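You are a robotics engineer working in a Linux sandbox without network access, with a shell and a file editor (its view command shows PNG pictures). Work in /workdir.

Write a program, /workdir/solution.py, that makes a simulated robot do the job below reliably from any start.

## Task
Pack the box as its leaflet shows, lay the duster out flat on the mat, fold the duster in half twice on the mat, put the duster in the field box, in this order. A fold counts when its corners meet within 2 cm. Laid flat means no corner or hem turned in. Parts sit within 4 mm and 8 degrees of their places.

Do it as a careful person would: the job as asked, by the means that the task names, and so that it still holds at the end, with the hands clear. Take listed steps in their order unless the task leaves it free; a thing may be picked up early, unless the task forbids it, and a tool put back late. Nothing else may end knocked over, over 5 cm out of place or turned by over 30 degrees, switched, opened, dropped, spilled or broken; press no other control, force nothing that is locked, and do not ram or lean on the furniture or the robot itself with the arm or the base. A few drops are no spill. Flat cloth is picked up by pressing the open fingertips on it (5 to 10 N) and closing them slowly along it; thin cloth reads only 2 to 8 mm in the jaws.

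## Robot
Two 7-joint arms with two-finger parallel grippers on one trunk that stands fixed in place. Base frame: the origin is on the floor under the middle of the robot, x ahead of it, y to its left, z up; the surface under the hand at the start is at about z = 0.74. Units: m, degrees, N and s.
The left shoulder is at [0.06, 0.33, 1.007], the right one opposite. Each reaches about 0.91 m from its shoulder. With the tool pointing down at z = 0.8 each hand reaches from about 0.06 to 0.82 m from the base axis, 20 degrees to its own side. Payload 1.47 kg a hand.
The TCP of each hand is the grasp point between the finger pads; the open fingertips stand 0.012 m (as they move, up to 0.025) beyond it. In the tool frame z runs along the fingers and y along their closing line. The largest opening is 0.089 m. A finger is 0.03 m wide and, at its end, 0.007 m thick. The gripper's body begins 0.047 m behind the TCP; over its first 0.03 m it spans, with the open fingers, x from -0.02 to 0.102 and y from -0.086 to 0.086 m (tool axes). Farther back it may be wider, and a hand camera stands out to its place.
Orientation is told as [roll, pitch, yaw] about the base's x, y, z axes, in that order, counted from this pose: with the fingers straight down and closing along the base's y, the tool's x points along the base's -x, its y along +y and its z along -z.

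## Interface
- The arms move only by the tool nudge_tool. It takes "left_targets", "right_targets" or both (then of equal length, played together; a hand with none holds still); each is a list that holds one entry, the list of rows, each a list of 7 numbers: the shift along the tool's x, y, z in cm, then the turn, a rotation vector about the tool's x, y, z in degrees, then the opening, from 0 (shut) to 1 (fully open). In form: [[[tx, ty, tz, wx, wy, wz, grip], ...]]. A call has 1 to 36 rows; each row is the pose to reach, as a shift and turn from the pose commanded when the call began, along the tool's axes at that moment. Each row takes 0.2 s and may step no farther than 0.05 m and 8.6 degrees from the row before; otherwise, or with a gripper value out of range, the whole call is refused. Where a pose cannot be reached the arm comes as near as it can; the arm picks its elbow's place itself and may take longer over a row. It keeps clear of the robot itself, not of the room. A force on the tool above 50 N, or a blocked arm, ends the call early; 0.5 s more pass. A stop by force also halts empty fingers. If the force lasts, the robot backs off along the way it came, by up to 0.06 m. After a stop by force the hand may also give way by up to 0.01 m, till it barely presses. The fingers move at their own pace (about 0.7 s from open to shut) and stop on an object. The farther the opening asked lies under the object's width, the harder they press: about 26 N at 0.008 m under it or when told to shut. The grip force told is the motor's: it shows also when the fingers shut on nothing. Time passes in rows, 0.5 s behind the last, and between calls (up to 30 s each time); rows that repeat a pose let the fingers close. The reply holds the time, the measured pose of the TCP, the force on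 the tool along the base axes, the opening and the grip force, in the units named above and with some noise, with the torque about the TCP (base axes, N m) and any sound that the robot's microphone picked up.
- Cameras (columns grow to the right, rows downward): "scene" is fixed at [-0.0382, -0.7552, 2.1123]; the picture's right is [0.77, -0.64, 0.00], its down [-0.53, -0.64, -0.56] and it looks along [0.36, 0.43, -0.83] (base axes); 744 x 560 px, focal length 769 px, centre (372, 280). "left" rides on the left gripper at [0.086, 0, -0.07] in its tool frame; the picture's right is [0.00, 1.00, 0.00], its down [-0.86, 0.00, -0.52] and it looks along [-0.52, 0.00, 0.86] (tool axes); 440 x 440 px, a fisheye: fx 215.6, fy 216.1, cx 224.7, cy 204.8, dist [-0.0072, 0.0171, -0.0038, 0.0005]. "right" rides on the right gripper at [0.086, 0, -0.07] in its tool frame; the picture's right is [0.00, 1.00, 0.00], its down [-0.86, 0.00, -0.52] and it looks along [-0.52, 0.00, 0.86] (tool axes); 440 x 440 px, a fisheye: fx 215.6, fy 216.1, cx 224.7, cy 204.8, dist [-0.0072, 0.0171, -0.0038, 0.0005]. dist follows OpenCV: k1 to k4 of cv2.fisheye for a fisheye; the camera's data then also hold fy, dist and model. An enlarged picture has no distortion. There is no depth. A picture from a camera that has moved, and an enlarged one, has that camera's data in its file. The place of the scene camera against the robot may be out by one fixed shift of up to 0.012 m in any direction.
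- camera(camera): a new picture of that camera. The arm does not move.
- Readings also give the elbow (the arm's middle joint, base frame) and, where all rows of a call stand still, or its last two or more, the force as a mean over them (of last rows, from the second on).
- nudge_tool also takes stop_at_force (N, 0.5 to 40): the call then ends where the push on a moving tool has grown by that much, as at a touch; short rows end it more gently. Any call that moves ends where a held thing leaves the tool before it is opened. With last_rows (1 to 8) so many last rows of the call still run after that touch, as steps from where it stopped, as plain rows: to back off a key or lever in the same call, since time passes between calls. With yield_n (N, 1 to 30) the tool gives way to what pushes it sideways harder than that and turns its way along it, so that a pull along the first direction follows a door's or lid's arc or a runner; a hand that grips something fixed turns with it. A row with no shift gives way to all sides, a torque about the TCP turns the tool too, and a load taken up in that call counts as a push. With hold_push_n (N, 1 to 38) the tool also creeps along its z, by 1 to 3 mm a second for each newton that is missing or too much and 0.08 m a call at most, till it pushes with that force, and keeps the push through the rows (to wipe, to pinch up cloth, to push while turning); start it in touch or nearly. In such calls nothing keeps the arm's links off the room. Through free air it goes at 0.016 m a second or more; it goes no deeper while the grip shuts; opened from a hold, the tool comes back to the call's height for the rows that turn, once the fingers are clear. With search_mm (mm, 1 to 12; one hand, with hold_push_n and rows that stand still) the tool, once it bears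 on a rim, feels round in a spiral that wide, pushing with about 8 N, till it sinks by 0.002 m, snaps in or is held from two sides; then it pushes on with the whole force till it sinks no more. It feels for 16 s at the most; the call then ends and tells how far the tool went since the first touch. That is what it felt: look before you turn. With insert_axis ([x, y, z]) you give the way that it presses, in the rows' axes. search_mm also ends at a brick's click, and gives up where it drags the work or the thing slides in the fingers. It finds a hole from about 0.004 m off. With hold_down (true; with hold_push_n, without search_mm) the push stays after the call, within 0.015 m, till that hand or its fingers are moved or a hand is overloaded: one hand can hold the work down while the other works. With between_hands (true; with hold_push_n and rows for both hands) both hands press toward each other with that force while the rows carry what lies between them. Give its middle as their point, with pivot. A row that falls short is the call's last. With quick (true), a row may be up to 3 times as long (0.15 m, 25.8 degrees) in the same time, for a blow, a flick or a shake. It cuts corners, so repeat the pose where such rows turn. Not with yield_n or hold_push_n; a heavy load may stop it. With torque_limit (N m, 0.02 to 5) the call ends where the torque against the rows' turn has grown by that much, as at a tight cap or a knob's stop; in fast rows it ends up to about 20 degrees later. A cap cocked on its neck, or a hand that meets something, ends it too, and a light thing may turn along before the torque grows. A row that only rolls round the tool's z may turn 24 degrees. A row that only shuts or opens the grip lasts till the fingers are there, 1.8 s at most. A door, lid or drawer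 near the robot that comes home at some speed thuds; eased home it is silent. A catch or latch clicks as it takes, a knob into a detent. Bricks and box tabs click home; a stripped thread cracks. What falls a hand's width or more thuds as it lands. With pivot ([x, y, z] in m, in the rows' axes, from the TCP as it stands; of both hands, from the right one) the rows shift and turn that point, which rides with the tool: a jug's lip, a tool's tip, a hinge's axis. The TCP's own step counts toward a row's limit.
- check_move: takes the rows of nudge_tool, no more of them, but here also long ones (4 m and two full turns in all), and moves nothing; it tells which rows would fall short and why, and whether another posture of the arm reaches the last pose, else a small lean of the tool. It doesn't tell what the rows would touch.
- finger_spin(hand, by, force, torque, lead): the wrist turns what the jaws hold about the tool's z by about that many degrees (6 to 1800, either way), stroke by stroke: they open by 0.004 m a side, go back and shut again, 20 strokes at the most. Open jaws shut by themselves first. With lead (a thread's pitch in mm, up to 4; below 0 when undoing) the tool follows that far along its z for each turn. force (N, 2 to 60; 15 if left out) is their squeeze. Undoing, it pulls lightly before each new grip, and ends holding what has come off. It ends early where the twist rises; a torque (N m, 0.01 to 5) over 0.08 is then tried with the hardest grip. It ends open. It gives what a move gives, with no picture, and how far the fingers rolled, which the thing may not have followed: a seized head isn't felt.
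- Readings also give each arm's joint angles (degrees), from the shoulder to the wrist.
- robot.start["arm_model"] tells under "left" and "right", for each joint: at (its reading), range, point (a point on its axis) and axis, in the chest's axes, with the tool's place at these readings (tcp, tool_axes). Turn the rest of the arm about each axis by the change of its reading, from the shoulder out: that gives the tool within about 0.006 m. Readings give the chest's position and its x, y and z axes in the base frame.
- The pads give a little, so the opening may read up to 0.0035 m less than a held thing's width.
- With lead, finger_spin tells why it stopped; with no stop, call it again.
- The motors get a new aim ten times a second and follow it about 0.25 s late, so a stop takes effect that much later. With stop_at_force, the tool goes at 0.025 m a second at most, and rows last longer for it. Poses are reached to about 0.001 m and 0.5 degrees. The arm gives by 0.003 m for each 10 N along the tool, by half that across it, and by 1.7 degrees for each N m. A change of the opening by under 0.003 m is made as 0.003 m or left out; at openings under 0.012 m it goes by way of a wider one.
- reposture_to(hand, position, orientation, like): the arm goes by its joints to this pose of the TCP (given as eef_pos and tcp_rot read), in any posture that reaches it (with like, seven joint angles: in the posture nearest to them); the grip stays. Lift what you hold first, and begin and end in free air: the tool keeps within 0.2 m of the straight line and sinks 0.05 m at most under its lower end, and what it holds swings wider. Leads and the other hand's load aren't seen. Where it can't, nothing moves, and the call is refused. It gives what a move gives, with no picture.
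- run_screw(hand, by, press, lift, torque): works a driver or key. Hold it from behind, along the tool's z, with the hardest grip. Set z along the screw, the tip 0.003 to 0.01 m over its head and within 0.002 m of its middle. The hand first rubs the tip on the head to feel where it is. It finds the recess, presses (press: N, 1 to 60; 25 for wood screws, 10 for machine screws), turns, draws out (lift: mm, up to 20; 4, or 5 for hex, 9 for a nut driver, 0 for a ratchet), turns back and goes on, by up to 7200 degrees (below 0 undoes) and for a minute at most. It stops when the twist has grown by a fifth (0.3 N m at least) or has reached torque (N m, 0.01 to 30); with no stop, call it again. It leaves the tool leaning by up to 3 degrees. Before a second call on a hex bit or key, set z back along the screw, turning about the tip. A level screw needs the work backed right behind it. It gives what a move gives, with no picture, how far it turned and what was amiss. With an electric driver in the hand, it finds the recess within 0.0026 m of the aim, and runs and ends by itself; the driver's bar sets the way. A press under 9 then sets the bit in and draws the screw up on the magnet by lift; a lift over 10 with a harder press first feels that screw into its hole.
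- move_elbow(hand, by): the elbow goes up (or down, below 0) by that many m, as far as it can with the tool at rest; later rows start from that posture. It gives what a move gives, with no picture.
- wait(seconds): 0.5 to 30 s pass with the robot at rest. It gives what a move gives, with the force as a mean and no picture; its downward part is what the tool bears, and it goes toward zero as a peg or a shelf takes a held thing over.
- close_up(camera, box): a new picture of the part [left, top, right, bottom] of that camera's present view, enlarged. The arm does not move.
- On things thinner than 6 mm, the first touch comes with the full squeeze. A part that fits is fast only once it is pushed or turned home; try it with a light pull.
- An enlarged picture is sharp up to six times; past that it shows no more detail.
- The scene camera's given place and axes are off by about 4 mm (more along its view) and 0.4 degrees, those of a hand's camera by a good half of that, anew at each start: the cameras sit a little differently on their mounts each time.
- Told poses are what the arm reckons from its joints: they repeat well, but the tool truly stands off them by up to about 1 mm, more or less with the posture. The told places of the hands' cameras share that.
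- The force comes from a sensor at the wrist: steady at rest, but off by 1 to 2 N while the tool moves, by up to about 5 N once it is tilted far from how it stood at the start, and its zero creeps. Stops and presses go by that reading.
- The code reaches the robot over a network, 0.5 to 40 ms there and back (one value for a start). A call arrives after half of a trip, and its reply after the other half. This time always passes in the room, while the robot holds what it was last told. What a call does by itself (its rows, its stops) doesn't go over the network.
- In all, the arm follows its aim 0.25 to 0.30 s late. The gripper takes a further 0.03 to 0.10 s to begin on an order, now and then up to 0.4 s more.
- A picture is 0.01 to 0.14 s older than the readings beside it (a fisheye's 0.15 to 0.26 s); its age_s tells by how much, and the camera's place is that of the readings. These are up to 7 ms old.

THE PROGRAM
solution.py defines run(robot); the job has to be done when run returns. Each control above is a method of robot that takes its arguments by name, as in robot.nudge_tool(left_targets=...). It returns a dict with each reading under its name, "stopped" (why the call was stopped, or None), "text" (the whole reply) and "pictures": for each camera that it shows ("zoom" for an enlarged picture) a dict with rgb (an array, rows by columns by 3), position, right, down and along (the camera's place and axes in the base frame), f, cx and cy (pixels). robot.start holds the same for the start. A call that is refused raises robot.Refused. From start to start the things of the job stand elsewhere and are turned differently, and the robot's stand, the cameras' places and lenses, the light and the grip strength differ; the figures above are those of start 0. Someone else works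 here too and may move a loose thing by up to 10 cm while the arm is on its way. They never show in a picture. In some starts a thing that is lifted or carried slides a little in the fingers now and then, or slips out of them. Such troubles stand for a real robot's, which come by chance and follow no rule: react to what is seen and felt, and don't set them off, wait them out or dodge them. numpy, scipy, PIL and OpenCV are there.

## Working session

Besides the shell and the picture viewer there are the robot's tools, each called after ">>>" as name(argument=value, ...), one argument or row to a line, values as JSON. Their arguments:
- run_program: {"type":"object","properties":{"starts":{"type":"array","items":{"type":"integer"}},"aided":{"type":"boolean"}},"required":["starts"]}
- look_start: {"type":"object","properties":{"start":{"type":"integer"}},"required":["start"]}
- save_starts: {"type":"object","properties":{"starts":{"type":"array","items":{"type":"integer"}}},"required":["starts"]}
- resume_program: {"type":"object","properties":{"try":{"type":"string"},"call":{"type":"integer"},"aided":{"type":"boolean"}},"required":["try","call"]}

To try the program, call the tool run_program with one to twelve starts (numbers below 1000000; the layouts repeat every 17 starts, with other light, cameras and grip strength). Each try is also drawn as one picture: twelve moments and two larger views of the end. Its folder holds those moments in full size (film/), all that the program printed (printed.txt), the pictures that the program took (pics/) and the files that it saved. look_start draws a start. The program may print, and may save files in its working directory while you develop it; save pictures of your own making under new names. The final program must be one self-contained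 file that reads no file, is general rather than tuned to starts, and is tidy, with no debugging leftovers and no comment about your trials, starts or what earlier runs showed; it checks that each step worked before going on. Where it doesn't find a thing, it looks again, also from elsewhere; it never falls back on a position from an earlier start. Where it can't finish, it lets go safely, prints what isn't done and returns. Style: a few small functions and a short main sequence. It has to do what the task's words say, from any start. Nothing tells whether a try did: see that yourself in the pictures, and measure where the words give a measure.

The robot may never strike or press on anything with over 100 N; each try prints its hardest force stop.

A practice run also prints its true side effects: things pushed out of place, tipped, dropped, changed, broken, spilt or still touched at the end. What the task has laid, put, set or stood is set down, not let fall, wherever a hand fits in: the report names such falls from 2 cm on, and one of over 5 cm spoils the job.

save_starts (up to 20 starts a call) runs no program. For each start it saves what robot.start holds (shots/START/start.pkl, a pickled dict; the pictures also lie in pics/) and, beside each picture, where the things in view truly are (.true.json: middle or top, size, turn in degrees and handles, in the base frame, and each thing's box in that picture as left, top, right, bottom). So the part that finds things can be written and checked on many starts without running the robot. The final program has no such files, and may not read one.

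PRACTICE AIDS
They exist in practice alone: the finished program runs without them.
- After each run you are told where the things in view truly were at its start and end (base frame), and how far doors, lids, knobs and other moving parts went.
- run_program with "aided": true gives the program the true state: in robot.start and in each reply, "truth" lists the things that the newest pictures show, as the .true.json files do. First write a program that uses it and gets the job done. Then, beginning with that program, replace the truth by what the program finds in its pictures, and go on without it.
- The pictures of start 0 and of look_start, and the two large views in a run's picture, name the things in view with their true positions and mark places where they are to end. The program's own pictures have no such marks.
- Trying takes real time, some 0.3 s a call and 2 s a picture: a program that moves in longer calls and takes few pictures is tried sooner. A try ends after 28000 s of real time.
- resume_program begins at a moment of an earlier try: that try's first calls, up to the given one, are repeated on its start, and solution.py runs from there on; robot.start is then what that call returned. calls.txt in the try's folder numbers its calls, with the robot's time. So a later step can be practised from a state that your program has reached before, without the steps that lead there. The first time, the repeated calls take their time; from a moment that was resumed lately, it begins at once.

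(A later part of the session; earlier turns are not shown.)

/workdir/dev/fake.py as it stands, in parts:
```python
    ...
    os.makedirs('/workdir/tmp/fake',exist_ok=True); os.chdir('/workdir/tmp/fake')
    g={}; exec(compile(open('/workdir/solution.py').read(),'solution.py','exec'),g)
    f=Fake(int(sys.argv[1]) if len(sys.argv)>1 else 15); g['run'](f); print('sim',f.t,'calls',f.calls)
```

```bash
cd /workdir; cat dev/cloth.py
```

```text
# ---------------------------------------------------------------- handling the duster

LOW = TABLE + 0.024                 # height of the TCP with the shut fingertips on the table
UP = np.array([0, 0, 1, 0, 0, 0, 0.0])
ONE_LAYER, TWO_LAYERS = 0.0017, 0.0021


def square(centre, half, z=TABLE):
    return [[centre[0] + a * half[0], centre[1] + b * half[1], z] for a in (-1, 0, 1) for b in (-1, 0, 1)]


def retreat(opening):
    """How far the fingertips draw back as they open."""
    return 0.013 * opening ** 3


class Nip:
    """A pinch that shuts on a point, along a heading. If it pushes, the finger ahead stands still and the other does the way."""

    def __init__(self, point, heading, yaw, opening=0.5, push=False, leans=(0, 0)):
        self.point, self.heading, self.opening, self.push, self.leans = point, heading, opening, push, leans
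        self.yaw = yaw + wrap(heading + 90 - yaw, 180)

    def at(self, shut):
        lean = np.interp(shut, np.linspace(0, 1, len(self.leans)), self.leans)
        opening = self.opening * (1 - shut)
        back = self.push * opening * FULL_OPEN / 2 + (LOW - TABLE) * np.radians(lean)
        return pose([*(self.point - back * unit(self.heading)), LOW + 0.003 - retreat(opening)], self.yaw, lean * unit(self.heading), opening)


def tip_nip(tip, heading, yaw, depth=0.037, opening=0.5, leans=(0, 0)):
    """Pushes a tip of the cloth up against the finger that stands `depth` behind it."""
    return Nip(tip + depth * unit(heading), heading, yaw, opening, True, leans)


def aim(point, yaw, lean=(0, 0), grip=0.0, finger=0):
    """The pose that puts the middle of the fingertips, or the pad of one finger (-1 or 1), at a point."""
    return pose(np.asarray(point) - orient(yaw, lean) @ [0, finger * grip * FULL_OPEN / 2, LOW - TABLE - retreat(grip)], yaw, lean, grip)


def shifted(q, heading, by, up=0.0):
    return q + [*(by * unit(heading)), up, 0, 0, 0, 0]


def opening_from(q, heading, stages):
    """Poses that open the hand while one fingertip stays and the other goes along the heading."""
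    return [shifted(q, heading, t * FULL_OPEN / 2, -retreat(t)) + [0, 0, 0, 0, 0, 0, t] for t in stages]


class Strip:
    """The once folded duster: u runs along it from its near end, v across it from its open side; bearings count from u."""

    def __init__(self, rect):
        self.along = wrap(rect.angle, 180)
        self.rect = Rect(*rect.centre, self.along, *rect.size)
        self.length, self.width = rect.size

    def at(self, u, v):
        return self.rect.at(-1, -1) + [u, v] @ self.rect.axes

    def aim(self, u, v, z, yaw, lean=0, grip=0.0, finger=0):
        yaw += self.along
        return aim([*self.at(u, v), TABLE + z], yaw, lean * unit(yaw), grip, finger)


class Duster:
    def __init__(self, arms, mat):
        self.arms, self.mat = arms, np.asarray(mat)
        self.y = max(0.03, mat[1] - 0.025)
        self.plan = Plan(self.mat + [0.03, 0], (0.33, 0.36), TABLE + 0.004)
        self.allowed = self.plan.points[..., 1] > mat[1] - 0.312

    # ---- looking

    def parked(self, hand):
        return pose([0.55, self.mat[1] + 0.32, 1.02] if hand == 'left' else [0.42, self.mat[1] - 0.38, 1.02], 180, grip=1)

    def viewpoint(self, hand, centre, height, yaw=None):
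        yaw = 180 + 90 * SIDE[hand] if yaw is None else yaw
        return reaching(hand, [*(centre - 0.04 * unit(yaw)), height], yaw, 1)

    def look(self, hand, centre, half):
        return Outline(self.arms.zoom(hand, square(centre, half)), self.plan, self.allowed)

    def survey(self, centre=None, half=(0.29, 0.31), height=1.12, yaw=None):
        centre = self.mat + [0.02, 0] if centre is None else centre
        self.arms.move({'left': [self.viewpoint('left', centre, height, yaw)], 'right': [self.parked('right')]}, quick=True)
        return self.look('left', centre, half)

    def measure(self, centre, size):
        """The duster's rectangle, as the mean of two opposite views in which the camera's errors cancel, and how far its outline strays."""
        half = [np.hypot(*size) / 2 + 0.02] * 2
        turns = (90, 270) if self.arms.now('left')[3] < 180 else (270, 90)
        views = [self.survey(centre, half, 0.9 + size[0] / 2, yaw) for yaw in turns]
        a, b = (view.fit(size, free=True) for view in views)
        stray = min(abs(rect.outside(view.rim)).max() for rect, view in zip((a, b), views))
        show('measure', draw(views[1], rect=b))  # debug
        note('measure', a.centre, b.centre, a.size, b.size, a.angle, b.angle, 'gaps', views[1].corner_gaps(b), 'stray', stray)  # debug
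        return Rect(*(a.centre + b.centre) / 2, a.angle + wrap(b.angle - a.angle, 180) / 2, *(a.size + b.size) / 2), stray

    def hang_length(self, holder):
        arms = self.arms
        top = arms.pos(holder) + (LOW - TABLE) * arms.axes(holder)[:, 2]
        pic = arms.picture(OTHER[holder])
        across = unit(bearing(top - pic['position']) + 90)
        u, z = np.meshgrid(np.arange(-0.13, 0.13, 0.002), np.arange(top[2], TABLE - 0.06, -0.002))
        points = np.dstack([top[0] + u * across[0], top[1] + u * across[1], z])
        mask = largest(sample(pic, points, yellowness(pic['rgb'])) > 0.13)
        return max(0.22, top[2] - z[mask].min(initial=top[2]))

    # ---- pinching, carrying and letting go

    def in_reach(self, hand, q):
        """Whether the hand can work in this pose, clear of its own shoulder and of what stands round the mat."""
        body = hull(q) - self.mat
        by_the_parts = body[:, 0].min() < 0.04 and body[:, 0].max() > -0.05
        # Close to its shoulder an arm swings its elbow out, the left one toward the wall beside the mat.
        closest = max(0.21, 0.275 - 0.5 * self.mat[1]) if hand == 'left' else 0.21
        return (q[0] > 0.215 and abs(q[1] - self.mat[1]) < 0.29 and body[:, 0].max() < 0.285
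                and not (by_the_parts and body[:, 1].min() < -0.325)
                and dist(q[:2], SHOULDER[hand][:2]) > closest and wrist_span(hand, [*q[:2], 0.86]) < 0.645)

    def carry(self, ways, holders, **options):
        arrived = self.arms.move(ways, **options)
        if any(self.arms.width(h) < 0.0008 for h in holders):
            raise Trouble('the duster slipped')
        if not arrived and 'stop_at_force' not in options:
            raise Trouble('a hand was stopped on its way')

    def lift_off(self, hands):
        self.arms.move({h: [self.arms.now(h) + 0.09 * UP] for h in hands})

    def touch(self, poses, force):
        if not all(self.in_reach(h, q) for h, q in poses.items()):
            raise Trouble('the place is out of reach')
        self.carry({h: [q + 0.09 * UP] for h, q in poses.items()}, (), quick=True)
        self.carry({h: [q + 0.02 * UP, q] for h, q in poses.items()}, ())
        self.arms.send({h: [q] * 4 for h, q in poses.items()}, hold_push_n=force)

    def rub(self, nips, stages, force):
        """Works the fingers along the cloth under a light press."""
        sunk = {h: self.arms.pos(h)[2] - nip.at(round(stages[0]))[2] for h, nip in nips.items()}
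        self.arms.send({h: [nip.at(t) + [*(0.0006 * (i % 2) * (not nip.push) * unit(nip.yaw)), sunk[h], 0, 0, 0, 0] for i, t in enumerate(stages)]
                        for h, nip in nips.items()}, hold_push_n=force)

    def pinch(self, nips, force=6):
        """Pinches the cloth; tells which hands came up empty."""
        self.touch({h: nip.at(0) for h, nip in nips.items()}, force)
        self.rub(nips, np.r_[np.linspace(0.1, 1, 10), 1], force)
        note('widths', {h: self.arms.width(h) for h in nips})  # debug
        return [h for h in nips if self.arms.width(h) < ONE_LAYER]

    def unpinch(self, nips):
        """Lets go by the reverse of the pinch, which draws the pleat flat again."""
        self.arms.send({h: [nip.at(1)] * 4 for h, nip in nips.items()}, hold_push_n=5)
        self.rub(nips, np.linspace(0.85, 0, 8), 5)
        self.lift_off(nips)

    def take(self, hands, find):
        """Pinches the tips that find(hand) names as (point, inward heading, yaw), trying deeper after a miss."""
        for depth, opening, force in ((0.037, 0.5, 6), (0.042, 0.55, 10), (0.055, 0.5, 8)):
            hands = self.pinch({h: tip_nip(*find(h), depth, opening) for h in hands}, force)
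            if not hands:
                return
            self.arms.move({h: [self.arms.now(h) + 0.03 * UP] for h in hands})
        raise Trouble('the pinch does not take')

    def release(self, hands, gap=0.17):
        arms = self.arms
        arms.move({h: [arms.but(h, grip=arms.width(h) / FULL_OPEN + gap)] for h in hands})
        arms.move({h: [arms.now(h) + 0.09 * UP] for h in hands}, step=0.03)

    def plough(self, outward, hover):
        """Lets go of corners: opens outward under a light press, then strokes the pleat out just above the cloth."""
        arms = self.arms
        arms.send({h: [arms.now(h) - 0.004 * UP] * 4 for h in outward}, hold_push_n=3)
        arms.send({h: [arms.now(h) + [*(unit(b) * t * FULL_OPEN / 2), -retreat(t), 0, 0, 0, t] for t in (0.1, 0.17, 0.25, 0.32, 0.4, 0.4)]
                   for h, b in outward.items()}, hold_push_n=3)
        strokes = {h: arms.now(h) + hover * UP for h in outward}
        for h, q in strokes.items():
            ends = (q + [*(d * unit(outward[h])), 0, 0, 0, 0, 0] for d in (0.055, 0.045, 0.035, 0.025, 0.015))
            strokes[h] = [q, next((end for end in ends if self.in_reach(h, end)), q)]
        arms.move(strokes, step=0.007)
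        self.lift_off(outward)

    def let_go(self):
        """Sets down whatever the hands still hold."""
        arms = self.arms
        full = [h for h in HANDS if arms.grip[h] < 0.05 and arms.width(h) > 0.0008]
        for h in set(HANDS) - set(full):
            arms.move({h: [arms.but(h, [*arms.pos(h)[:2], max(arms.pos(h)[2], 0.95)], grip=0.5), self.parked(h)]})
        if full:
            arms.move({h: [arms.but(h, [0.45, self.y + 0.11 * SIDE[h], LOW + 0.02], lean=(0, 0))] for h in full})
            self.release(full)

    def pair(self, legs, width, yaws):
        """Ways for both hands, `width` apart, through legs of (middle, height, bearing of their line)."""
        return {h: [reaching(h, [*(middle + SIDE[h] * width / 2 * unit(line)), LOW + height], yaws[h]) for middle, height, line in legs]
                for h in HANDS}

    def hoist(self, middle, height, line, yaws):
        """Lifts the cloth as it lies between the hands, and carries it to hang at this place; returns their distance."""
        left, right = (self.arms.now(h) for h in HANDS)
        width, was = dist(left[:2], right[:2]) + 0.003, line + wrap(bearing(left - right) - line)
        first = np.clip((left + right)[:2] / 2, [0.33, self.y - 0.1], [0.58, self.y + 0.1])
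        ways = {h: [] for h in HANDS}
        for t in np.linspace(0, 1, 2 + int(abs(line - was) / 12)):
            turned = {h: q[3] + (yaws[h] - q[3]) * t for h, q in zip(HANDS, (left, right))}
            for h, way in self.pair([(first + (middle - first) * t, height, was + (line - was) * t)], width, turned).items():
                ways[h] += way
        self.carry(ways, HANDS, step=0.035)
        return width

    def stretch(self, middle, height, span, yaws):
        """Hangs the cloth from both hands and pulls it taut from about this span; returns the true span."""
        place = [(middle, height, 90)]
        self.carry(self.pair(place, span - 0.03, yaws), HANDS, step=0.04)
        self.carry(self.pair(place, span + 0.07, yaws), HANDS, step=0.003, stop_at_force=2.0)
        note('stretched', round(span, 3), round(dist(self.arms.pos('left'), self.arms.pos('right')), 3))  # debug
        return dist(self.arms.pos('left')[:2], self.arms.pos('right')[:2]) - 0.006

    def lay(self, start, end, hang, width, yaws, line=90):
        """Lowers the hanging cloth while drawing it out on the mat."""
        way = unit(bearing(end - start))
        self.carry(self.pair([(start, hang + 0.005, line), (start + 0.06 * way, hang - 0.025, line),
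                              (end - 0.035 * way, 0.02, line), (end, 0.005, line)], width, yaws), HANDS, step=0.025)

    def runway(self, hang):
        """The near and the far end of the hands' way when they lay out cloth that hangs this long."""
        return np.array([np.interp(hang, (0.29, 0.38), (0.31, 0.245)), self.y]), np.array([0.65, self.y])

    # ---- laying out flat

    def grab(self, outline, middle):
        """Takes the duster with one hand, by a tip or in its middle."""
        spots = [(p + 0.025 * unit(heading), angle * 0.001 - dist(p, outline.centre) + 5 * max(0, p[0] - 0.64))
                 for p, heading, angle in outline.tips(widest=170)] + [(outline.centre, -1 if middle else 1)]
        choices = [(cost + 0.2 * wrist_span(h, [*p, 0.87]), h, Nip(p, 0, 180 + 20 * SIDE[h], 0.6)) for p, cost in spots for h in HANDS]
        choices = [c for c in choices if self.in_reach(c[1], c[2].at(0))]
        if not choices:
            raise Trouble('the duster lies out of reach')
        _, hand, nip = min(choices, key=lambda c: c[0])
        show('heap', draw(outline, [nip.point]))  # debug
        self.arms.move({OTHER[hand]: [self.parked(OTHER[hand])]}, quick=True)
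        if self.pinch({hand: nip}, 8):
            raise Trouble('the pinch does not take')
        return hand

    def trail(self, holder):
        """Hangs the duster from one hand, draws its lowest tip out on the mat and takes that with the other hand."""
        arms, picker, s = self.arms, OTHER[holder], SIDE[holder]
        top = np.array([0.46, self.mat[1] - 0.06 * s, 1.29])
        watch = pose([0.45, self.mat[1] - 0.36 * s, 1.04], 180 - 90 * s, (0, 28 * s), 1)
        self.carry({holder: [reaching(holder, (arms.pos(holder) + top) / 2, arms.now(holder)[3]), reaching(holder, top, 180)],
                    picker: [watch]}, [holder])
        length = self.hang_length(holder)
        note('hang', length)  # debug
        a = [0.46, top[1], min(top[2], LOW + length + 0.03)]
        b = [0.46, self.mat[1] + 0.25 * s, max(LOW + length - 0.15, 0.8)]
        view = self.viewpoint(picker, np.array([0.46, self.mat[1] - 0.14 * s]), 1.04)
        self.carry({holder: [reaching(holder, p, 180) for p in (a, b)], picker: [watch, view]}, [holder], step=0.035)

        def find(_):
            arms.move({picker: [view]}, quick=True)
            o = self.look(picker, [0.46, self.mat[1] + 0.02 * s], (0.17, 0.19))
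            end = o.rim[np.argmax(np.linalg.norm(o.rim - b[:2], axis=1) * (s * (o.rim[:, 1] - b[1]) < 0))]
            tip = next((t for t in o.tips() if dist(t[0], end) < 0.02), (end, bearing(b[:2] - end)))
            show('trail', draw(o, [tip[0]]))  # debug
            return tip[0], tip[1], 180
        self.take([picker], find)
        return length

    def third_corner(self):
        """With the cloth laid out double along its diagonal, a corner next to the one that the left hand holds."""
        held = self.arms.pos('left')[:2]
        self.arms.move({'right': [self.viewpoint('right', np.array([0.45, self.y - 0.07]), 1.12)]}, quick=True)
        o = self.look('right', [0.45, self.y], (0.22, 0.27))
        tips = [t for t in o.tips() if t[0][0] > held[0] + 0.1 and 0.24 < dist(t[0], held) < 0.43]
        show('W', draw(o, [t[0] for t in tips]))  # debug
        if not tips:
            raise Trouble('no third corner shows')
        tip = min(tips, key=lambda t: abs(dist(t[0], held) - 0.375) + 0.0005 * abs(t[2] - 90))
        return tip[0], tip[1], 270

    def unfurl(self, holder):
        """Finds two opposite corners by hanging, then a third, and draws the duster out by the side between them."""
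        arms = self.arms
        for enough in (0.475, 0.475, 0.45, 0.43, 0):
            length = self.trail(holder)
            if length > enough:
                break
            self.carry({holder: [arms.but(holder, [*arms.pos(holder)[:2], LOW + 0.03], lean=(0, 0))]}, HANDS)
            self.release([holder])
            holder = OTHER[holder]
        yaws, (near, far) = dict.fromkeys(HANDS, 180), self.runway(0.29)
        self.lay(far, near, 0.24, self.stretch(far, 0.27, length - 0.06, yaws), yaws)
        self.release(['right'], 0.45)
        self.take(['right'], lambda _: self.third_corner())
        span = dist(arms.pos('left')[:2], arms.pos('right')[:2])
        hang, yaws = 0.29 if span > 0.3 else 0.38, {'left': 225, 'right': 315}
        width = self.stretch(far, hang + 0.025, span, yaws)
        # Turning the other face down once lets a half that rides on top fall open.
        self.carry(self.pair([(near, 0.07, 90), (near + [0.03, 0], hang + 0.04, 90), (far, hang + 0.025, 90)], width, yaws), HANDS, step=0.04)
        self.lay(far, self.runway(hang)[0], hang, width, yaws)
        self.plough({h: 135 * SIDE[h] for h in HANDS}, 0.002)

    def holds(self, outline, flip):
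        """Ways to take the duster by a side, as (flaw, {hand: (tip, heading, yaw)}, the hands' turns, hanging length, way of laying)."""
        for flaw, p, q, length in outline.sides():
            facing = wrap(bearing(q - p) - 90)
            near = abs(facing) > 125
            skew = wrap(facing - 180 * near)
            tips, turns = {}, {}
            for h, tip in zip(HANDS, (p, q) if near else (q, p)):
                heading = skew - SIDE[h] * (45 if near else 135)
                turns[h] = flip * SIDE[h] * (90 if near else -90) - skew
                ends = [[x, self.y + SIDE[h] * length / 2] for x in (0.27, 0.65)]
                yaws = [y for y in heading + 90 + 180 * np.arange(-2, 4) if self.in_reach(h, tip_nip(tip, heading, y).at(0))]
                strains = {y: max(wrist_turn(h, tip, y), *(wrist_turn(h, e, y + turns[h]) for e in ends)) for y in yaws}
                if strains and min(strains.values()) < 155:
                    tips[h] = (tip, heading, min(strains, key=strains.get))
            if len(tips) == 2 and abs(skew) < 110:
                yield flaw, tips, turns, 0.29 if length > 0.35 else 0.38, -1 if near != flip else 1

    def redraw(self, tips, turns, hang, way):
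        """Hangs the duster by the two corners of a side and draws it out again."""
        self.take(HANDS, tips.get)
        yaws = {h: self.arms.now(h)[3] + turns[h] for h in HANDS}
        start, end = self.runway(hang)[::way]
        self.lay(start, end, hang, self.hoist(start, hang + 0.03, 90, yaws), yaws)
        self.plough({h: SIDE[h] * (90 - 45 * way) for h in HANDS}, 0.002)

    def iron(self, outline, rect):
        """Sets the shut fingers behind untidy corners, two at a time, and sweeps one finger out over each."""
        arms = self.arms
        for inward in ((135, 45) if rect.centre[0] > 0.46 else (45, 135)):
            poses, sweeps, worst = {}, {}, 0
            for h in HANDS:
                u = unit(wrap(rect.angle, 90) - SIDE[h] * inward)
                corner = min(rect.corners(), key=lambda c: c @ u)
                gap = dist(corner, outline.nearest(corner))
                depth, worst = np.clip(2 * gap + 0.03, 0.075, 0.14), max(worst, gap)
                for yaw in (180 + 20 * SIDE[h], 180 + 110 * SIDE[h], 180 - 70 * SIDE[h]):
                    end = Nip(corner + 0.03 * u, bearing(u), yaw).at(1)
                    if h not in poses and self.in_reach(h, end) and wrist_turn(h, end, end[3]) < 155:
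                        poses[h], sweeps[h] = Nip(corner + depth * u, bearing(u), yaw).at(1), u * (0.03 - depth)
            if poses and (worst > 0.006 or outline.area < 0.985 * DUSTER.prod()):
                self.touch(poses, 4)
                arms.send({h: [arms.now(h) + [*(sweeps[h] * t), -retreat(t), 0, 0, 0, t] for t in np.r_[np.linspace(0.15, 1, 13), 1]]
                           for h in poses}, hold_push_n=4)
                self.lift_off(poses)

    def press(self, tips, force=15):
        """Presses the curl out of tips, given as {hand: (point, inward heading)}."""
        poses = {}
        for h, (tip, heading) in tips.items():
            choices = [pose([*(tip + 0.013 * unit(heading)), LOW + 0.003], heading % 90 + yaw) for yaw in (0, 90, 180, 270)]
            choices = [q for q in choices if self.in_reach(h, q) and wrist_turn(h, q, q[3]) < 155]
            if choices:
                poses[h] = min(choices, key=lambda q: 2 * abs(wrap(q[3] - heading, 180)) + abs(q[3] - self.arms.now(h)[3]) / 4)
        if poses:
            self.carry({h: [shifted(q, tips[h][1], 0.02, 0.08)] for h, q in poses.items()}, (), quick=True)
            self.carry({h: [shifted(q, tips[h][1], 0.02, 0.02), shifted(q, tips[h][1], 0.008, 0.006), q] for h, q in poses.items()}, ())
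            self.arms.send({h: [q] * 7 for h, q in poses.items()}, hold_push_n=force)
            self.lift_off(poses)

    def lay_flat(self, last=None):
        """Works on the duster until it shows its whole outline; returns its rectangle."""
        redraws = 0
        for attempt in range(14):
            try:
                outline = self.survey()
                share = outline.area / DUSTER.prod()
                rect = outline.fit(DUSTER, free=share > 0.96)
                gap, stray = outline.corner_gaps(rect).max(), abs(rect.outside(outline.rim)).max()
                report(self, outline, rect, str(last))  # debug
                if last != 'misplaced' and share > 0.975 and stray < 0.01 and gap < (0.011 if last == 'ironed' else 0.008):
                    return rect
                if self.arms.state['time_s'] > CAP: break  # debug
                was, last = last, 'failed'
                hold = min(self.holds(outline, redraws % 3 == 2), key=lambda c: c[0], default=None)
                if share > 0.93 and was not in ('ironed', 'misplaced'):
                    self.iron(outline, rect)
                    last = 'ironed'
                elif hold and share > 0.6 and was != 'failed':
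                    redraws += 1
                    note('HOLD', round(hold[0], 3), hold[2:])  # debug
                    show('hold', draw(outline, [t[0] for t in hold[1].values()])[40:640, 60:660])  # debug
                    self.redraw(*hold[1:])
                    last = 'redrawn'
                else:
                    self.unfurl(self.grab(outline, attempt % 2))
                    last = 'unfurled'
            except Trouble as trouble:
                note('TROUBLE', trouble)  # debug
                self.let_go()
        raise Trouble('the duster does not lie flat')

    # ---- folding

    def check_fold(self, centre, size):
        rect, stray = self.measure(centre, size)
        meet(self.arms, 'fold', rect)  # debug
        if False and (stray > 0.018 or (abs(rect.size - size) > 0.016).any()):
            raise Trouble('the edges of the fold do not meet')
        return rect

    def first_fold(self, rect):
        """Lifts the duster by both ends of its long middle line and lays the hanging halves down together."""
        for force in (6, 10, 14):
            rect, _ = self.measure(rect.centre, DUSTER)
            line = 55 + wrap(rect.angle - 55, 180)
            ends = {h: rect.centre + SIDE[h] * (rect.size[0] / 2 - 0.014) * unit(line) for h in HANDS}
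            nips = {h: Nip(ends[h], line + 90, line + 180) for h in HANDS}
            if not self.in_reach('left', nips['left'].at(0)):
                nips['left'] = Nip(ends['left'], line + 90, line)
            if not self.pinch(nips, force):
                break
            self.unpinch(nips)
        else:
            raise Trouble('the pinch does not take')
        centre, way = np.array([0.457, max(0.02, self.mat[1] - 0.1)]), unit(102)
        yaws, start = {h: nip.yaw - line + 12 for h, nip in nips.items()}, centre - 0.145 * way
        self.lay(start, centre + 0.06 * way, 0.135, self.hoist(start, 0.16, 12, yaws), yaws, 12)
        self.release(HANDS)
        return self.check_fold(centre, DUSTER * [1.01, 0.51])

    def raise_end(self, strip):
        """Takes the strip's near end: the left hand stands it up by its crease, the right shuts on the faces of both loose corners."""
        arms, hold, pin = self.arms, np.array([0.021, strip.width - 0.027]), np.array([0.054, 0.021])
        nip = Nip(strip.at(*hold), strip.along - 65, strip.along + 205, 0.5, True)
        if self.pinch({'left': nip}):
            raise Trouble('the pinch does not take')
        radius = (hold - pin) @ unit(142)

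        def arc(angle, slack):
            u, v = hold + unit(142) * ((radius - slack) * np.cos(np.radians(angle)) - radius)
            z = (radius - slack) * np.sin(np.radians(angle)) + 0.004
            return strip.aim(u, v, z, 205 + 0.3 * min(angle, 90), min(25, 5 + angle / 2))
        self.carry({'left': [arc(angle, 0.004) for angle in (15, 30, 50)]}, ['left'], step=0.02)
        arms.move({'right': [strip.aim(0.01, 0, 0.11, 70, grip=0.9)]}, quick=True)
        rim = self.look('right', strip.at(0.02, 0.02), (0.07, 0.07)).rim
        pin += np.clip((rim[np.argmin(rim @ unit(strip.along + 40))] - strip.at(0, 0)) @ strip.rect.axes.T, -0.012, 0.012)
        pinning = lambda z, grip, out=0: strip.aim(*(pin - out * unit(60)), z, 60, 0, grip, -1)
        self.carry({'right': [pinning(0.05, 0.85), pinning(0.005, 0.85)]}, ['left'], step=0.03)
        arms.send({'right': [pinning(0.005, 0.85)] * 4}, hold_push_n=3)
        z = arms.pos('right')[2] - pinning(0, 0.85)[2]
        self.carry({'left': [arc(70, 0.002), arc(90, 0), arc(100, 0)]}, ['left'], step=0.02)
        side(arms, 'raised', ['right'])  # debug
        arms.send({'right': [pinning(z + 0.001, grip) for grip in (0.72, 0.61, 0.5, 0.38, 0.27, 0.16, 0.16)]})
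        arms.move({'right': [pinning(z + 0.005, 0.16), pinning(z + 0.005, 0.16, 0.026)]}, step=0.006)
        arms.move({'right': [pinning(z + 0.005, grip, 0.026) for grip in (0.03, 0)]})
        side(arms, 'shut', ['right'])  # debug
        if arms.width('right') < TWO_LAYERS:
            raise Trouble('the pinch does not take both layers')

    def lay_end(self, strip):
        """Carries the raised end over in an arch and lays it on the far end."""
        arms, far = self.arms, strip.length
        most = azimuth('left', strip.at(far - 0.02, 0.12)) + 332 - strip.along
        ways = {h: [] for h in HANDS}
        for angle, slack, yaw, left_yaw, beside, above in ((135, 0.045, 72, 247, 0.085, 0.06), (90, 0.025, 90, 270, 0.105, 0.035),
                                                           (55, 0.02, 100, 288, 0.098, 0.04), (25, 0.014, 108, 293, 0.09, 0.055)):
            u, z = (far / 2 - 0.041 - slack) * unit(angle) + [far / 2, 0.008]
            ways['right'].append(strip.aim(u, -0.002, z, yaw))
            ways['left'].append(strip.aim(u + 0.8 * beside * np.tan(np.radians(270 - left_yaw)), beside - 0.002, z + above, left_yaw, 30))
        left = lambda back, v, z, lean: strip.aim(far - back, v, z, min(305, most), lean)
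        ways['right'].append(strip.aim(far - 0.047, -0.002, 0.008, 112))
        ways['left'].append(left(0.05, 0.098, 0.06, 30))
        self.carry(ways, HANDS, step=0.022)
        side(arms, 'down', ['right'])  # debug
        arms.send({'right': [arms.now('right')] * 3}, hold_push_n=3)
        arms.send({'right': opening_from(arms.now('right'), strip.along + 22, (0.15, 0.3, 0.45, 0.6, 0.75, 0.85, 0.85))})
        side(arms, 'opened', ['right'])  # debug
        arms.move({'right': [shifted(arms.now('right'), strip.along + 15, by, up) for by, up in ((0, 0.006), (0.03, 0.008))],
                   'left': [left(0.044, 0.103, 0.053, 27), left(0.032, 0.115, 0.035, 18)]}, step=0.008)
        arms.send({'right': [arms.now('right') - 0.008 * UP] * 6}, hold_push_n=12, hold_down=True)
        arms.move({'left': [left(0.023, strip.width - 0.03, 0.01, 5)]}, step=0.012)
        side(arms, 'laid')  # debug
        arms.send({'left': opening_from(arms.now('left'), strip.along + 50, (0.15, 0.3, 0.45, 0.45))})
        arms.move({'left': [shifted(arms.now('left'), strip.along + 50, by, up) for by, up in ((0, 0.002), (0.022, 0.004))]}, step=0.008)
        self.lift_off(HANDS)
        side(arms, 'off', ['right'])  # debug

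    def second_fold(self, rect):
        strip = Strip(rect)
        self.raise_end(strip)
        self.lay_end(strip)
        return self.check_fold(strip.rect.at(0.5, 0), DUSTER * 0.51)

    def stow(self, rect, bay):
        arms = self.arms
        along = wrap(rect.angle, 180)
        arms.move({'left': [self.parked('left')]}, quick=True)
        p = rect.centre - (rect.size[0] / 2 - 0.006) * unit(along)
        if self.pinch({'right': Nip(p + 0.024 * unit(along), along, 90, 0.55, True)}, 8):
            raise Trouble('the pinch does not take')
        c = rect.centre + 0.03 * unit(along)
        way = [pose([*(c + dist(c, arms.pos('right')[:2]) * unit(180 + a)), 0.82], 90 + a) for a in np.linspace(along, 98, 7)]
        over = lambda y, z, lean=10: pose([bay[0], bay[1] + y, z], 188, (lean, 0))
        self.carry({'right': way + [over(0.2, 0.84, 0), over(0.12, 0.85), over(0, 0.85)]}, ['right'], step=0.025)
        self.carry({'right': [over(-0.06, 0.83), over(-0.088, 0.779)]}, ['right'], step=0.015)
        self.release(['right'])
        arms.move({'right': [self.viewpoint('right', np.array(bay), 1.0, 90)]}, quick=True)
        show('end', arms.zoom('right', square(bay, (0.14, 0.16)))['rgb'])  # debug
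```

```bash
cd /workdir; cat dev/x15.py; echo ------; cat dev/x16.py; echo -----; cat dev/go.sh dev/mk.sh dev/see1.sh dev/main_cloth.py dev/guard.py
```

```text
CAP = 999
def fold2(d, rect, lift, opening, force):
    arms = d.arms
    s = Strip(rect)
    u = s.length / 2
    left = Nip(s.at(u, s.width - 0.016), s.along, s.along + 270)
    right = Nip(s.at(u, 0.014), s.along, s.along + 90, opening)
    d.carry({'left': [left.at(0) + 0.09 * UP], 'right': [shifted(right.at(0), s.along - 90, 0.06, 0.09)]}, (), quick=True)
    d.pinch({'left': left}, 7)
    arms.move({'left': [shifted(arms.now('left'), s.along - 90, 0.15 * lift, lift)]}, step=0.02)
    d.touch({'right': right.at(0)}, force)
    side(arms, 'before', ['right'])
    d.rub({'right': right}, np.r_[np.linspace(0.1, 1, 10), 1], force)
    side(arms, 'pinched', ['right'])
    yaws = {'left': left.yaw, 'right': right.yaw}
    line, way = s.along + 90, unit(s.along + 180)
    width, centre = dist(left.point, right.point), (left.point + right.point) / 2
    def go(legs, name, hands=HANDS, **k):
        d.carry(d.pair([(centre + t * way, z, line) for t, z in legs], width, yaws), HANDS, **k)
        side(arms, name, hands, box=(90, 60, 360, 330))
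    go([(0, 0.09)], 'half', ['right'], step=0.025)
    go([(0, 0.21), (-0.13, 0.21)], 'hang', step=0.03)
    go([(-0.13, 0.19), (-0.07, 0.16), (0, 0.08)], 'drag', step=0.025)
    go([(0.09, 0.02), (0.125, 0.007)], 'down', step=0.025)
    d.release(HANDS)
    side(arms, 'off', box=(90, 60, 360, 330))
    return d.check_fold(rect.centre + 0.04 * way, DUSTER * 0.51)


def run(robot):
    resumed(robot)
    arms = Arms(robot)
    d = Duster(arms, [0.482, 0.024])
    fold2(d, Rect(0.4405, 0.072, 20.2, 0.416, 0.157), *PARAMS)
------


CAP = 999
def fold2(d, rect, lift, back, opening, hover, lean, inset):
    arms = d.arms
    s = Strip(rect)
    u = s.length / 2
    left = Nip(s.at(u, s.width - 0.016), s.along, s.along + 270)
    right = Nip(s.at(u, 0.014), s.along, s.along + 90, opening)
    d.carry({'left': [left.at(0) + 0.09 * UP], 'right': [shifted(right.at(0), s.along - 90, 0.06, 0.09)]}, (), quick=True)
    d.pinch({'left': left}, 7)
    arms.move({'left': [s.aim(u, s.width - 0.016 - back, lift, 270)]}, step=0.02)
    rq = lambda z, grip: s.aim(u, inset, z + 0.015 * np.sin(np.radians(lean)), 90, lean, grip)
    d.carry({'right': [rq(0.05, opening), rq(hover, opening)]}, ())
    side(arms, 'before', ['right'])
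    arms.send({'right': [rq(hover, opening * t) for t in (0.85, 0.7, 0.55, 0.4, 0.25, 0.1, 0, 0)]})
    side(arms, 'pinched', ['right'])
    yaws = {'left': left.yaw, 'right': right.yaw}
    line, way = s.along + 90, unit(s.along + 180)
    width, centre = dist(left.point, right.point), (left.point + right.point) / 2
    def go(legs, name, hands=HANDS, **k):
        d.carry(d.pair([(centre + t * way, z, line) for t, z in legs], width, yaws), HANDS, **k)
        side(arms, name, hands, box=(90, 60, 360, 330))
    go([(0, 0.09)], 'half', ['right'], step=0.025)
    C = np.array(truth_of(arms)[0]['own_corners'])
    if max(dist(C[0], C[1]), dist(C[2], C[3])) > 0.017 or arms.width('right') < 0.003:
        return
    go([(0, 0.21), (-0.13, 0.21)], 'hang', step=0.03)
    go([(-0.13, 0.19), (-0.07, 0.16), (0, 0.08)], 'drag', step=0.025)
    go([(0.09, 0.02), (0.125, 0.007)], 'down', step=0.025)
    d.release(HANDS)
    side(arms, 'off', box=(90, 60, 360, 330))
    return d.check_fold(rect.centre + 0.04 * way, DUSTER * 0.51)


def run(robot):
    resumed(robot)
    arms = Arms(robot)
    d = Duster(arms, [0.482, 0.024])
    fold2(d, Rect(0.4405, 0.072, 20.2, 0.416, 0.157), *PARAMS)
-----
cd /workdir; echo "PARAMS = $2" > dev/t.py; cat dev/t.py dev/$1 > dev/x.py; bash dev/mk.sh x.py
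cd /workdir; cat dev/core.py dev/debug.py dev/see.py dev/cloth.py dev/$1 dev/guard.py > solution.py; python3 -m py_compile solution.py
cd /workdir; r=$(ls -d runs/* | tail -1); date; echo $r; grep -E "^SIDE|^TOUCH|^TRIAL|STAGE|NOTE|Error|Trouble" $r/log.txt | sed 's/np.float64//g' | cut -c1-250; python3 dev/flow.py "${1:-.}" ${2:-266}


CAP = 260
def run(robot):
    arms = Arms(robot)
    mat = np.array(_find(robot.start, 'mat')[0]['top'][:2])
    d = Duster(arms, mat)
    rect = d.second_fold(d.first_fold(d.lay_flat()))
    d.stow(rect, [0.343, mat[1] - 0.445])
    meet(arms, 'stowed')


_run = run
def run(robot):
    try:
        _run(robot)
    except Exception:
        import traceback
        note(traceback.format_exc())
        print('EXC', traceback.format_exc().strip().split('\n')[-1][:100])
```

```bash
cd /workdir; ls -d runs/* | tail -16; cat > dev/slip.py <<'E'
import sys,re,ast,glob,numpy as np
np.set_printoptions(precision=0,suppress=True,linewidth=200)
for r in sys.argv[1:]:
    d=glob.glob(f'runs/{r}_*')[0]; print(d, re.findall(r'PARAMS = .*',open(d+'/solution.py').read()))
    a=np.radians(20.2); A=np.array([[np.cos(a),np.sin(a)],[-np.sin(a),np.cos(a)]]); c=np.array([0.4405,0.072])
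    for l in open(d+'/log.txt'):
        m=re.match(r"SIDE (\S+) (\{.*?\}) (\[\[.*\]\])",l)
        if m:
            C=np.array(ast.literal_eval(m[3])); U=np.c_[(C[:,:2]-c)@A.T+[0,0.0785],C[:,2]-0.74]*1000
            print(' ',m[1].ljust(8),m[2].replace("'",''),' '.join(str(u) for u in U))
E
python3 dev/slip.py 039 040 041 042 043; cat dev/x14.py | head -40
```

```text
runs/029_start8
runs/029_start9
runs/030_start4
runs/031_start4
runs/032_start4
runs/033_start4
runs/034_start4
runs/035_start4
runs/036_start4
runs/037_start4
runs/038_start13
runs/039_start4
runs/040_start4
runs/041_start4
runs/042_start4
runs/043_start4
runs/039_start4 ['PARAMS = ((7, 0.5), (12, 0.5), (7, 0.72))']
  pinched  {left: 0.0027, right: 0.004} [200.   4.   3.] [192.  -1.   7.] [-190.   -2.    7.] [-190.    6.    1.]
  pinched  {left: 0.0052, right: 0.0036} [194.  11.   4.] [186.   6.   8.] [-184.   -6.    7.] [-185.    1.    1.]
  half     {left: 0.0024, right: 0.0027} [164.  17.   2.] [156.  11.   5.] [-150.   -6.    6.] [-151.    6.    1.]
  hang     {left: 0.0024, right: 0.0027} [110.  51.   1.] [142.  12.  14.] [104.   6.  16.] [100. 176.   1.]
  drag     {left: 0.0024, right: 0.0027} [110.  51.   1.] [150.   4.   3.] [139.  14.   2.] [ 97. 176.   1.]
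  down     {left: 0.0024, right: 0.0032} [101.  60.   1.] [70. 16.  2.] [66. 10.  1.] [ 45. 193.   2.]
  off      {left: 0.0176, right: 0.018} [101.  60.   1.] [70. 16.  2.] [66. 10.  1.] [ 45. 193.   2.]
runs/040_start4 ["PARAMS = ((0, 0.045, 0.5, 7, 'cone'), (0.11, 0.02, 0.55, 7, 'scoop'), (-0.1, 0.07, 0.75, 4, 'cone'))"]
runs/041_start4 ["PARAMS = ((0, 0.045, 0.5, 7, 'cone'), (0.11, 0.02, 0.55, 7, 'scoop'), (-0.1, 0.07, 0.75, 4, 'cone'))"]
  before   {left: 0.0032, right: 0.0448} [205.  24.   3.] [201.  21.   7.] [-197.   21.    6.] [-191.   23.    1.]
  pinched  {left: 0.0032, right: 0.0088} [196.  20.   3.] [184.  13.   8.] [-179.    9.    7.] [-180.   17.    1.]
  half     {left: 0.0032, right: 0.004} [164.  11.   3.] [152.   2.   8.] [-148.   -2.    7.] [-149.    5.    1.]
  scooped  {left: 0.0888, right: 0.0027} [165.  38.  19.] [156.  29.  18.] [-157.   -4.    5.] [-151.    3.    1.]
  before   {left: 0.0448, right: 0.048} [174.  10.   1.] [159.   5.   8.] [-157.   -4.    5.] [-151.    3.    1.]
  pinched  {left: 0.0036, right: 0.0052} [158.   9.   1.] [142.   7.   8.] [-157.   -4.    5.] [-151.    3.    1.]
  half     {left: 0.0036, right: 0.0032} [127.  11.  32.] [134.   8.  55.] [-157.   -4.    5.] [-151.    3.    1.]
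  before   {left: 0.004, right: 0.0668} [142.  11.   1.] [165.   8.   7.] [-164.   48.    3.] [-157.   48.    1.]
  pinched  {left: 0.004, right: 0.0076} [142.  11.   1.] [165.   8.   7.] [-146.   45.    2.] [-134.   60.    1.]
  half     {left: 0.004, right: 0.004} [142.  11.   1.] [165.   8.   7.] [-114.   43.   50.] [-90.  58.  55.]
runs/042_start4 ['PARAMS = (0.06, 0.5, 5)']
  before   {left: 0.002, right: 0.0444} [198.  27.   4.] [191.  23.   8.] [-189.   18.    7.] [-186.   21.    1.]
  pinched  {left: 0.002, right: 0.0048} [181.  17.   3.] [169.  10.   8.] [-163.   -4.    7.] [-178.   17.    1.]
  half     {left: 0.002, right: 0.0048} [149.   6.   3.] [135.   0.   8.] [-124.  -20.    7.] [-140.    1.    1.]
  hang     {left: 0.002, right: 0.0048} [110.   3.  22.] [122.  -7.  40.] [ 95. -29.  54.] [120. -11.  36.]
  drag     {left: 0.002, right: 0.0048} [131.  -3.   4.] [116.  -7.  10.] [ 78. -27.   1.] [109.  -4.   9.]
  down     {left: 0.0024, right: 0.004} [64. -5.  7.] [ 45. -12.  11.] [ 27. -28.   1.] [48. -7.  8.]
  off      {left: 0.0172, right: 0.0192} [64. -5.  7.] [ 46. -11.  11.] [ 27. -28.   1.] [48. -6.  9.]
runs/043_start4 ['PARAMS = (0.085, 0.012, 0.6, 0.005, 12, 0.018)']
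  before   {left: 0.002, right: 0.0532} [191.  34.   4.] [178.  28.   8.] [-176.   21.    7.] [-174.   25.    1.]
  pinched  {left: 0.002, right: 0.004} [185.  33.   4.] [163.  22.   8.] [-158.   13.    6.] [-161.   19.    1.]
  half     {left: 0.002, right: 0.004} [154.  19.   3.] [118.   2.   5.] [-110.  -17.    6.] [-114.  -11.    1.]


CAP = 999
def strip_now(arms):
    C = np.array(truth_of(arms)[0]['own_corners'])[:, :2]
    far, near = C[:2].mean(0), C[2:].mean(0)
    along = bearing(far - near)
    return Strip(Rect(*((far + near) / 2 + 0.0775 * unit(along + 90)), along, dist(far, near), 0.155))


def trial(d, du, lift, opening, force, mode):
    d.arms.move({'right': [d.arms.now('right') + [0, -0.06, 0, 0, 0, 0, 0]]}, quick=True)
    arms = d.arms
    s = strip_now(arms)
    u = s.length / 2 + du
    left = Nip(s.at(u, s.width - 0.016), s.along, s.along + 270)
    right = Nip(s.at(u, 0.014), s.along, s.along + 90, opening)
    if mode == 'scoop':
        arms.move({'left': [d.parked('left')]}, quick=True)
        d.pinch({'right': Nip(s.at(u, 0.03), s.along + 90, s.along + 180, 0.45, True)}, 6)
        side(arms, 'scooped', ['right'])
        arms.move({'right': [arms.now('right') + lift * UP]})
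        note('SIDE held', arms.width('right'))
        arms.move({'right': [arms.but('right', grip=0.5), arms.but('right', grip=0.5) + 0.05 * UP]})
        d.touch({'right': right.at(0), 'left': left.at(0)}, force)
        side(arms, 'before', ['right'])
        d.rub({'right': right, 'left': left}, np.r_[np.linspace(0.1, 1, 10), 1], force)
    else:
        arms.move({'left': [left.at(0) + 0.09 * UP]}, quick=True); arms.move({'right': [right.at(0) + 0.09 * UP]}, quick=True)
        d.pinch({'left': left}, 7)
        arms.move({'left': [shifted(arms.now('left'), s.along - 90, 0.15 * lift, lift)]}, step=0.02)
        d.touch({'right': right.at(0)}, force)
        side(arms, 'before', ['right'])
        d.rub({'right': right}, np.r_[np.linspace(0.1, 1, 10), 1], force)
    side(arms, 'pinched', ['right'])
    arms.move({'left': [left.at(1) + 0.08 * UP], 'right': [right.at(1) + 0.08 * UP]}, step=0.025)
    side(arms, 'half', ['right'])
    arms.move({'left': [left.at(1)], 'right': [right.at(1)]}, step=0.025)
    d.unpinch({'left': left, 'right': right})
```

```bash
cd /workdir; grep -n -i -E "Nip\(|pinch\(|hold_push" dev/x[1-9].py dev/x1[0-3].py | cut -c1-200 | head -60
```

```text
dev/x1.py:23:    empty = d.pinch({h: nip_tip(h, (hems[h], along), depth, 0.5, yaws[h]) for h in HANDS}, 5)
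dev/x1.py:36:    arms.send({h: [arms.but(h, [*arms.pos(h)[:2], LOW + 0.008])] * 4 for h in HANDS}, hold_push_n=3)
dev/x1.py:37:    arms.send({h: [arms.now(h) + [*(u * 0.6 * t * FULL_OPEN / 2), -retreat(0.6 * t), 0, 0, 0, 0.6 * t] for t in np.r_[np.linspace(0.25, 1, 8), 1]] for h in HANDS}, hold_push_n=3)
dev/x1.py:46:    d.touch({h: nip(h, ends[h], along, 0, yaws[h]) for h in HANDS}, 4)
dev/x1.py:47:    arms.send({h: [arms.now(h) + [*(u * 0.045 * t), -retreat(t), 0, 0, 0, t] for t in np.r_[np.linspace(0.15, 1, 13), 1]] for h in HANDS}, hold_push_n=4)
dev/x2.py:11:    d.pinch({h: nip(h, ends[h], line + 90, 0.6, yaws[h]) for h in HANDS}, 5, 10)
dev/x3.py:13:    arms.send({h: [at(h, 0)] * 4 for h in hems}, hold_push_n=force)
dev/x3.py:18:    arms.send(rows, hold_push_n=force)
dev/x3.py:47:    arms.send({h: [arms.but(h, [*arms.pos(h)[:2], LOW + 0.008])] * 4 for h in HANDS}, hold_push_n=3)
dev/x3.py:48:    arms.send({h: [arms.now(h) + [*(u * 0.4 * t * FULL_OPEN / 2), -retreat(0.4 * t), 0, 0, 0, 0.4 * t] for t in np.r_[np.linspace(0.25, 1, 5), 1]] for h in HANDS}, hold_push_n=3)
dev/x4.py:18:    arms.send({h: [at(h, 0)] * 4 for h in specs}, hold_push_n=force)
dev/x4.py:21:    arms.send({h: [at(h, t) + dz[h] * UP for t in np.r_[np.linspace(0, 1, 11)[1:], 1]] for h in specs}, hold_push_n=force)
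dev/x4.py:28:    arms.send({h: [at(h, 1)] * 3 for h in specs}, hold_push_n=4)
dev/x4.py:30:    arms.send({h: [at(h, t) + dz[h] * UP for t in np.linspace(0.8, -0.3, 8)] for h in specs}, hold_push_n=4)
dev/x5.py:13:    arms.send({h: [at(h, 0)] * 4 for h in specs}, hold_push_n=force)
dev/x5.py:16:    arms.send({h: [at(h, t) + dz[h] * UP for t in np.r_[np.linspace(0, 1, 11)[1:], 1]] for h in specs}, hold_push_n=force)
dev/x5.py:43:    arms.send({h: [arms.but(h, [*arms.pos(h)[:2], LOW + 0.008])] * 4 for h in HANDS}, hold_push_n=3)
dev/x5.py:44:    arms.send({h: [arms.now(h) + [*(out[h] * 0.4 * t * FULL_OPEN / 2), -retreat(0.4 * t), 0, 0, 0, 0.4 * t] for t in np.r_[np.linspace(0.25, 1, 5), 1]] for h in HANDS}, hold_push_n=3)
dev/x5.py:53:        arms.send({h: [arms.now(h)] * rows for h in HANDS}, hold_push_n=force)
dev/x5.py:66:    d.touch({h: nip(h, r.at(0.7 * SIDE[h], -0.7), 110, 0, 200) for h in HANDS}, 4)
dev/x5.py:67:    arms.send({h: [arms.now(h) + [0.006 * t * (h == 'right'), -(0.08 if h == 'left' else 0.03) * t, 0, 0, 0, 0, 0] for t in np.linspace(0.2, 1, 5)] for h in HANDS}, hold_push_n=4)
dev/x6.py:9:    left = tip_nip(strip.at(-1, 1) - 0.011 * v, along, 270, ldepth)
dev/x6.py:10:    right = tip_nip(strip.at(-1, -1) + (lap - 0.015) * v, along, 90, deep, 0.62)
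dev/x6.py:12:    arms.send({'right': [arms.now('right')] * 2}, hold_push_n=5, hold_down=True)
dev/x6.py:41:    d.touch({h: Nip(r.at(0.7 * SIDE[h], -0.7), 110, 200).at(1) for h in HANDS}, 4)
dev/x6.py:42:    arms.send({h: [arms.now(h) + [0.006 * t * (h == 'right'), -(0.08 if h == 'left' else 0.03) * t, 0, 0, 0, 0, 0] for t in np.linspace(0.2, 1, 5)] for h in HANDS}, hold_push_n=4)
dev/x7.py:18:    left = tip_nip(at(G[0], W)[:2], along - 90, along + 180, 0.03, 0.5)
dev/x7.py:31:    arms.send({'right': [pinq(0.75, 0.006)] * 4}, hold_push_n=5, hold_down=True)
dev/x7.py:36:    arms.send({'right': [pinq(g) + sunk for g in np.r_[np.linspace(0.65, 0, 7), 0]]}, hold_push_n=3)
dev/x7.py:58:    d.touch({h: Nip(r.at(0.7 * SIDE[h], -0.7), 110, 200).at(1) for h in HANDS}, 4)
dev/x7.py:59:    arms.send({h: [arms.now(h) + [0.006 * t * (h == 'right'), -(0.08 if h == 'left' else 0.03) * t, 0, 0, 0, 0, 0] for t in np.linspace(0.2, 1, 5)] for h in HANDS}, hold_push_n=4)
dev/x8.py:18:    left = Nip(at(*G)[:2], along + delta - 90, along + 180 + delta, 0.5, True)
dev/x8.py:31:    arms.send({'right': [rq(P, 0.005, ryaw, 0.75)] * 4}, hold_push_n=3)
dev/x8.py:49:    arms.send({h: [arms.now(h)] * 4 for h in HANDS}, hold_push_n=2.5)
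dev/x8.py:63:    d.touch({h: Nip(r.at(0.7 * SIDE[h], -0.7), 110, 200).at(1) for h in HANDS}, 4)
dev/x8.py:64:    arms.send({h: [arms.now(h) + [0.006 * t * (h == 'right'), -(0.08 if h == 'left' else 0.03) * t, 0, 0, 0, 0, 0] for t in np.linspace(0.2, 1, 5)] for h in HANDS}, hold_push_n=4)
dev/x9.py:18:    left = Nip(at(*G)[:2], along + delta - 90, along + 180 + delta, 0.5, True)
dev/x9.py:37:    arms.send({'right': [rq(P, 0.005, ryaw, 0.75)] * 4}, hold_push_n=3)
dev/x9.py:62:    arms.send({'right': [arms.now('right') - 0.008 * UP] * 8}, hold_push_n=12)
dev/x9.py:74:    d.touch({h: Nip(r.at(0.7 * SIDE[h], -0.7), 110, 200).at(1) for h in HANDS}, 4)
dev/x9.py:75:    arms.send({h: [arms.now(h) + [0.006 * t * (h == 'right'), -(0.08 if h == 'left' else 0.03) * t, 0, 0, 0, 0, 0] for t in np.linspace(0.2, 1, 5)] for h in HANDS}, hold_push_n=4)
dev/x10.py:18:    left = Nip(at(*G)[:2], along + delta - 90, along + 180 + delta, 0.5, True)
dev/x10.py:40:    arms.send({'right': [rq(Ps, 0.005, ryaw, 0.85)] * 4}, hold_push_n=3)
dev/x10.py:58:    arms.send({'right': [arms.now('right')] * 3}, hold_push_n=3)
dev/x10.py:69:    arms.send({'right': [arms.now('right') - 0.008 * UP] * 8}, hold_push_n=12)
dev/x10.py:80:    d.pinch({'right': Nip(p + 0.024 * unit(along), along, 90, 0.55, True)}, 8)
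dev/x10.py:108:    d.touch({h: Nip(r.at(0.7 * SIDE[h], -0.7), 110, 200).at(1) for h in HANDS}, 4)
dev/x10.py:109:    arms.send({h: [arms.now(h) + [0.006 * t * (h == 'right'), -(0.08 if h == 'left' else 0.03) * t, 0, 0, 0, 0, 0] for t in np.linspace(0.2, 1, 5)] for h in HANDS}, hold_push_n=4)
dev/x11.py:18:    left = Nip(at(*G)[:2], along + delta - 90, along + 180 + delta, 0.5, True)
dev/x11.py:40:    arms.send({'right': [rq(Ps, 0.005, ryaw, 0.85)] * 4}, hold_push_n=3)
dev/x11.py:60:    arms.send({'right': [arms.now('right')] * 3}, hold_push_n=3)
dev/x11.py:67:    arms.send({'right': [arms.now('right') - 0.008 * UP] * 6}, hold_push_n=12, hold_down=True)
dev/x11.py:82:    d.pinch({'right': Nip(p + 0.024 * unit(along), along, 90, 0.55, True)}, 8)
dev/x11.py:99:    d.touch({h: Nip(r.at(0.7 * SIDE[h], -0.7), 110, 200).at(1) for h in HANDS}, 4)
dev/x11.py:100:    arms.send({h: [arms.now(h) + [0.006 * t * (h == 'right'), -(0.08 if h == 'left' else 0.03) * t, 0, 0, 0, 0, 0] for t in np.linspace(0.2, 1, 5)] for h in HANDS}, hold_push_n=4)
dev/x13.py:12:        nips = {h: Nip(ends[h], line + 90, line + 90 + 90 * SIDE[h], opening) for h in HANDS}
dev/x13.py:13:        d.pinch(nips, force)
dev/x13.py:17:        d.unpinch(nips)
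```

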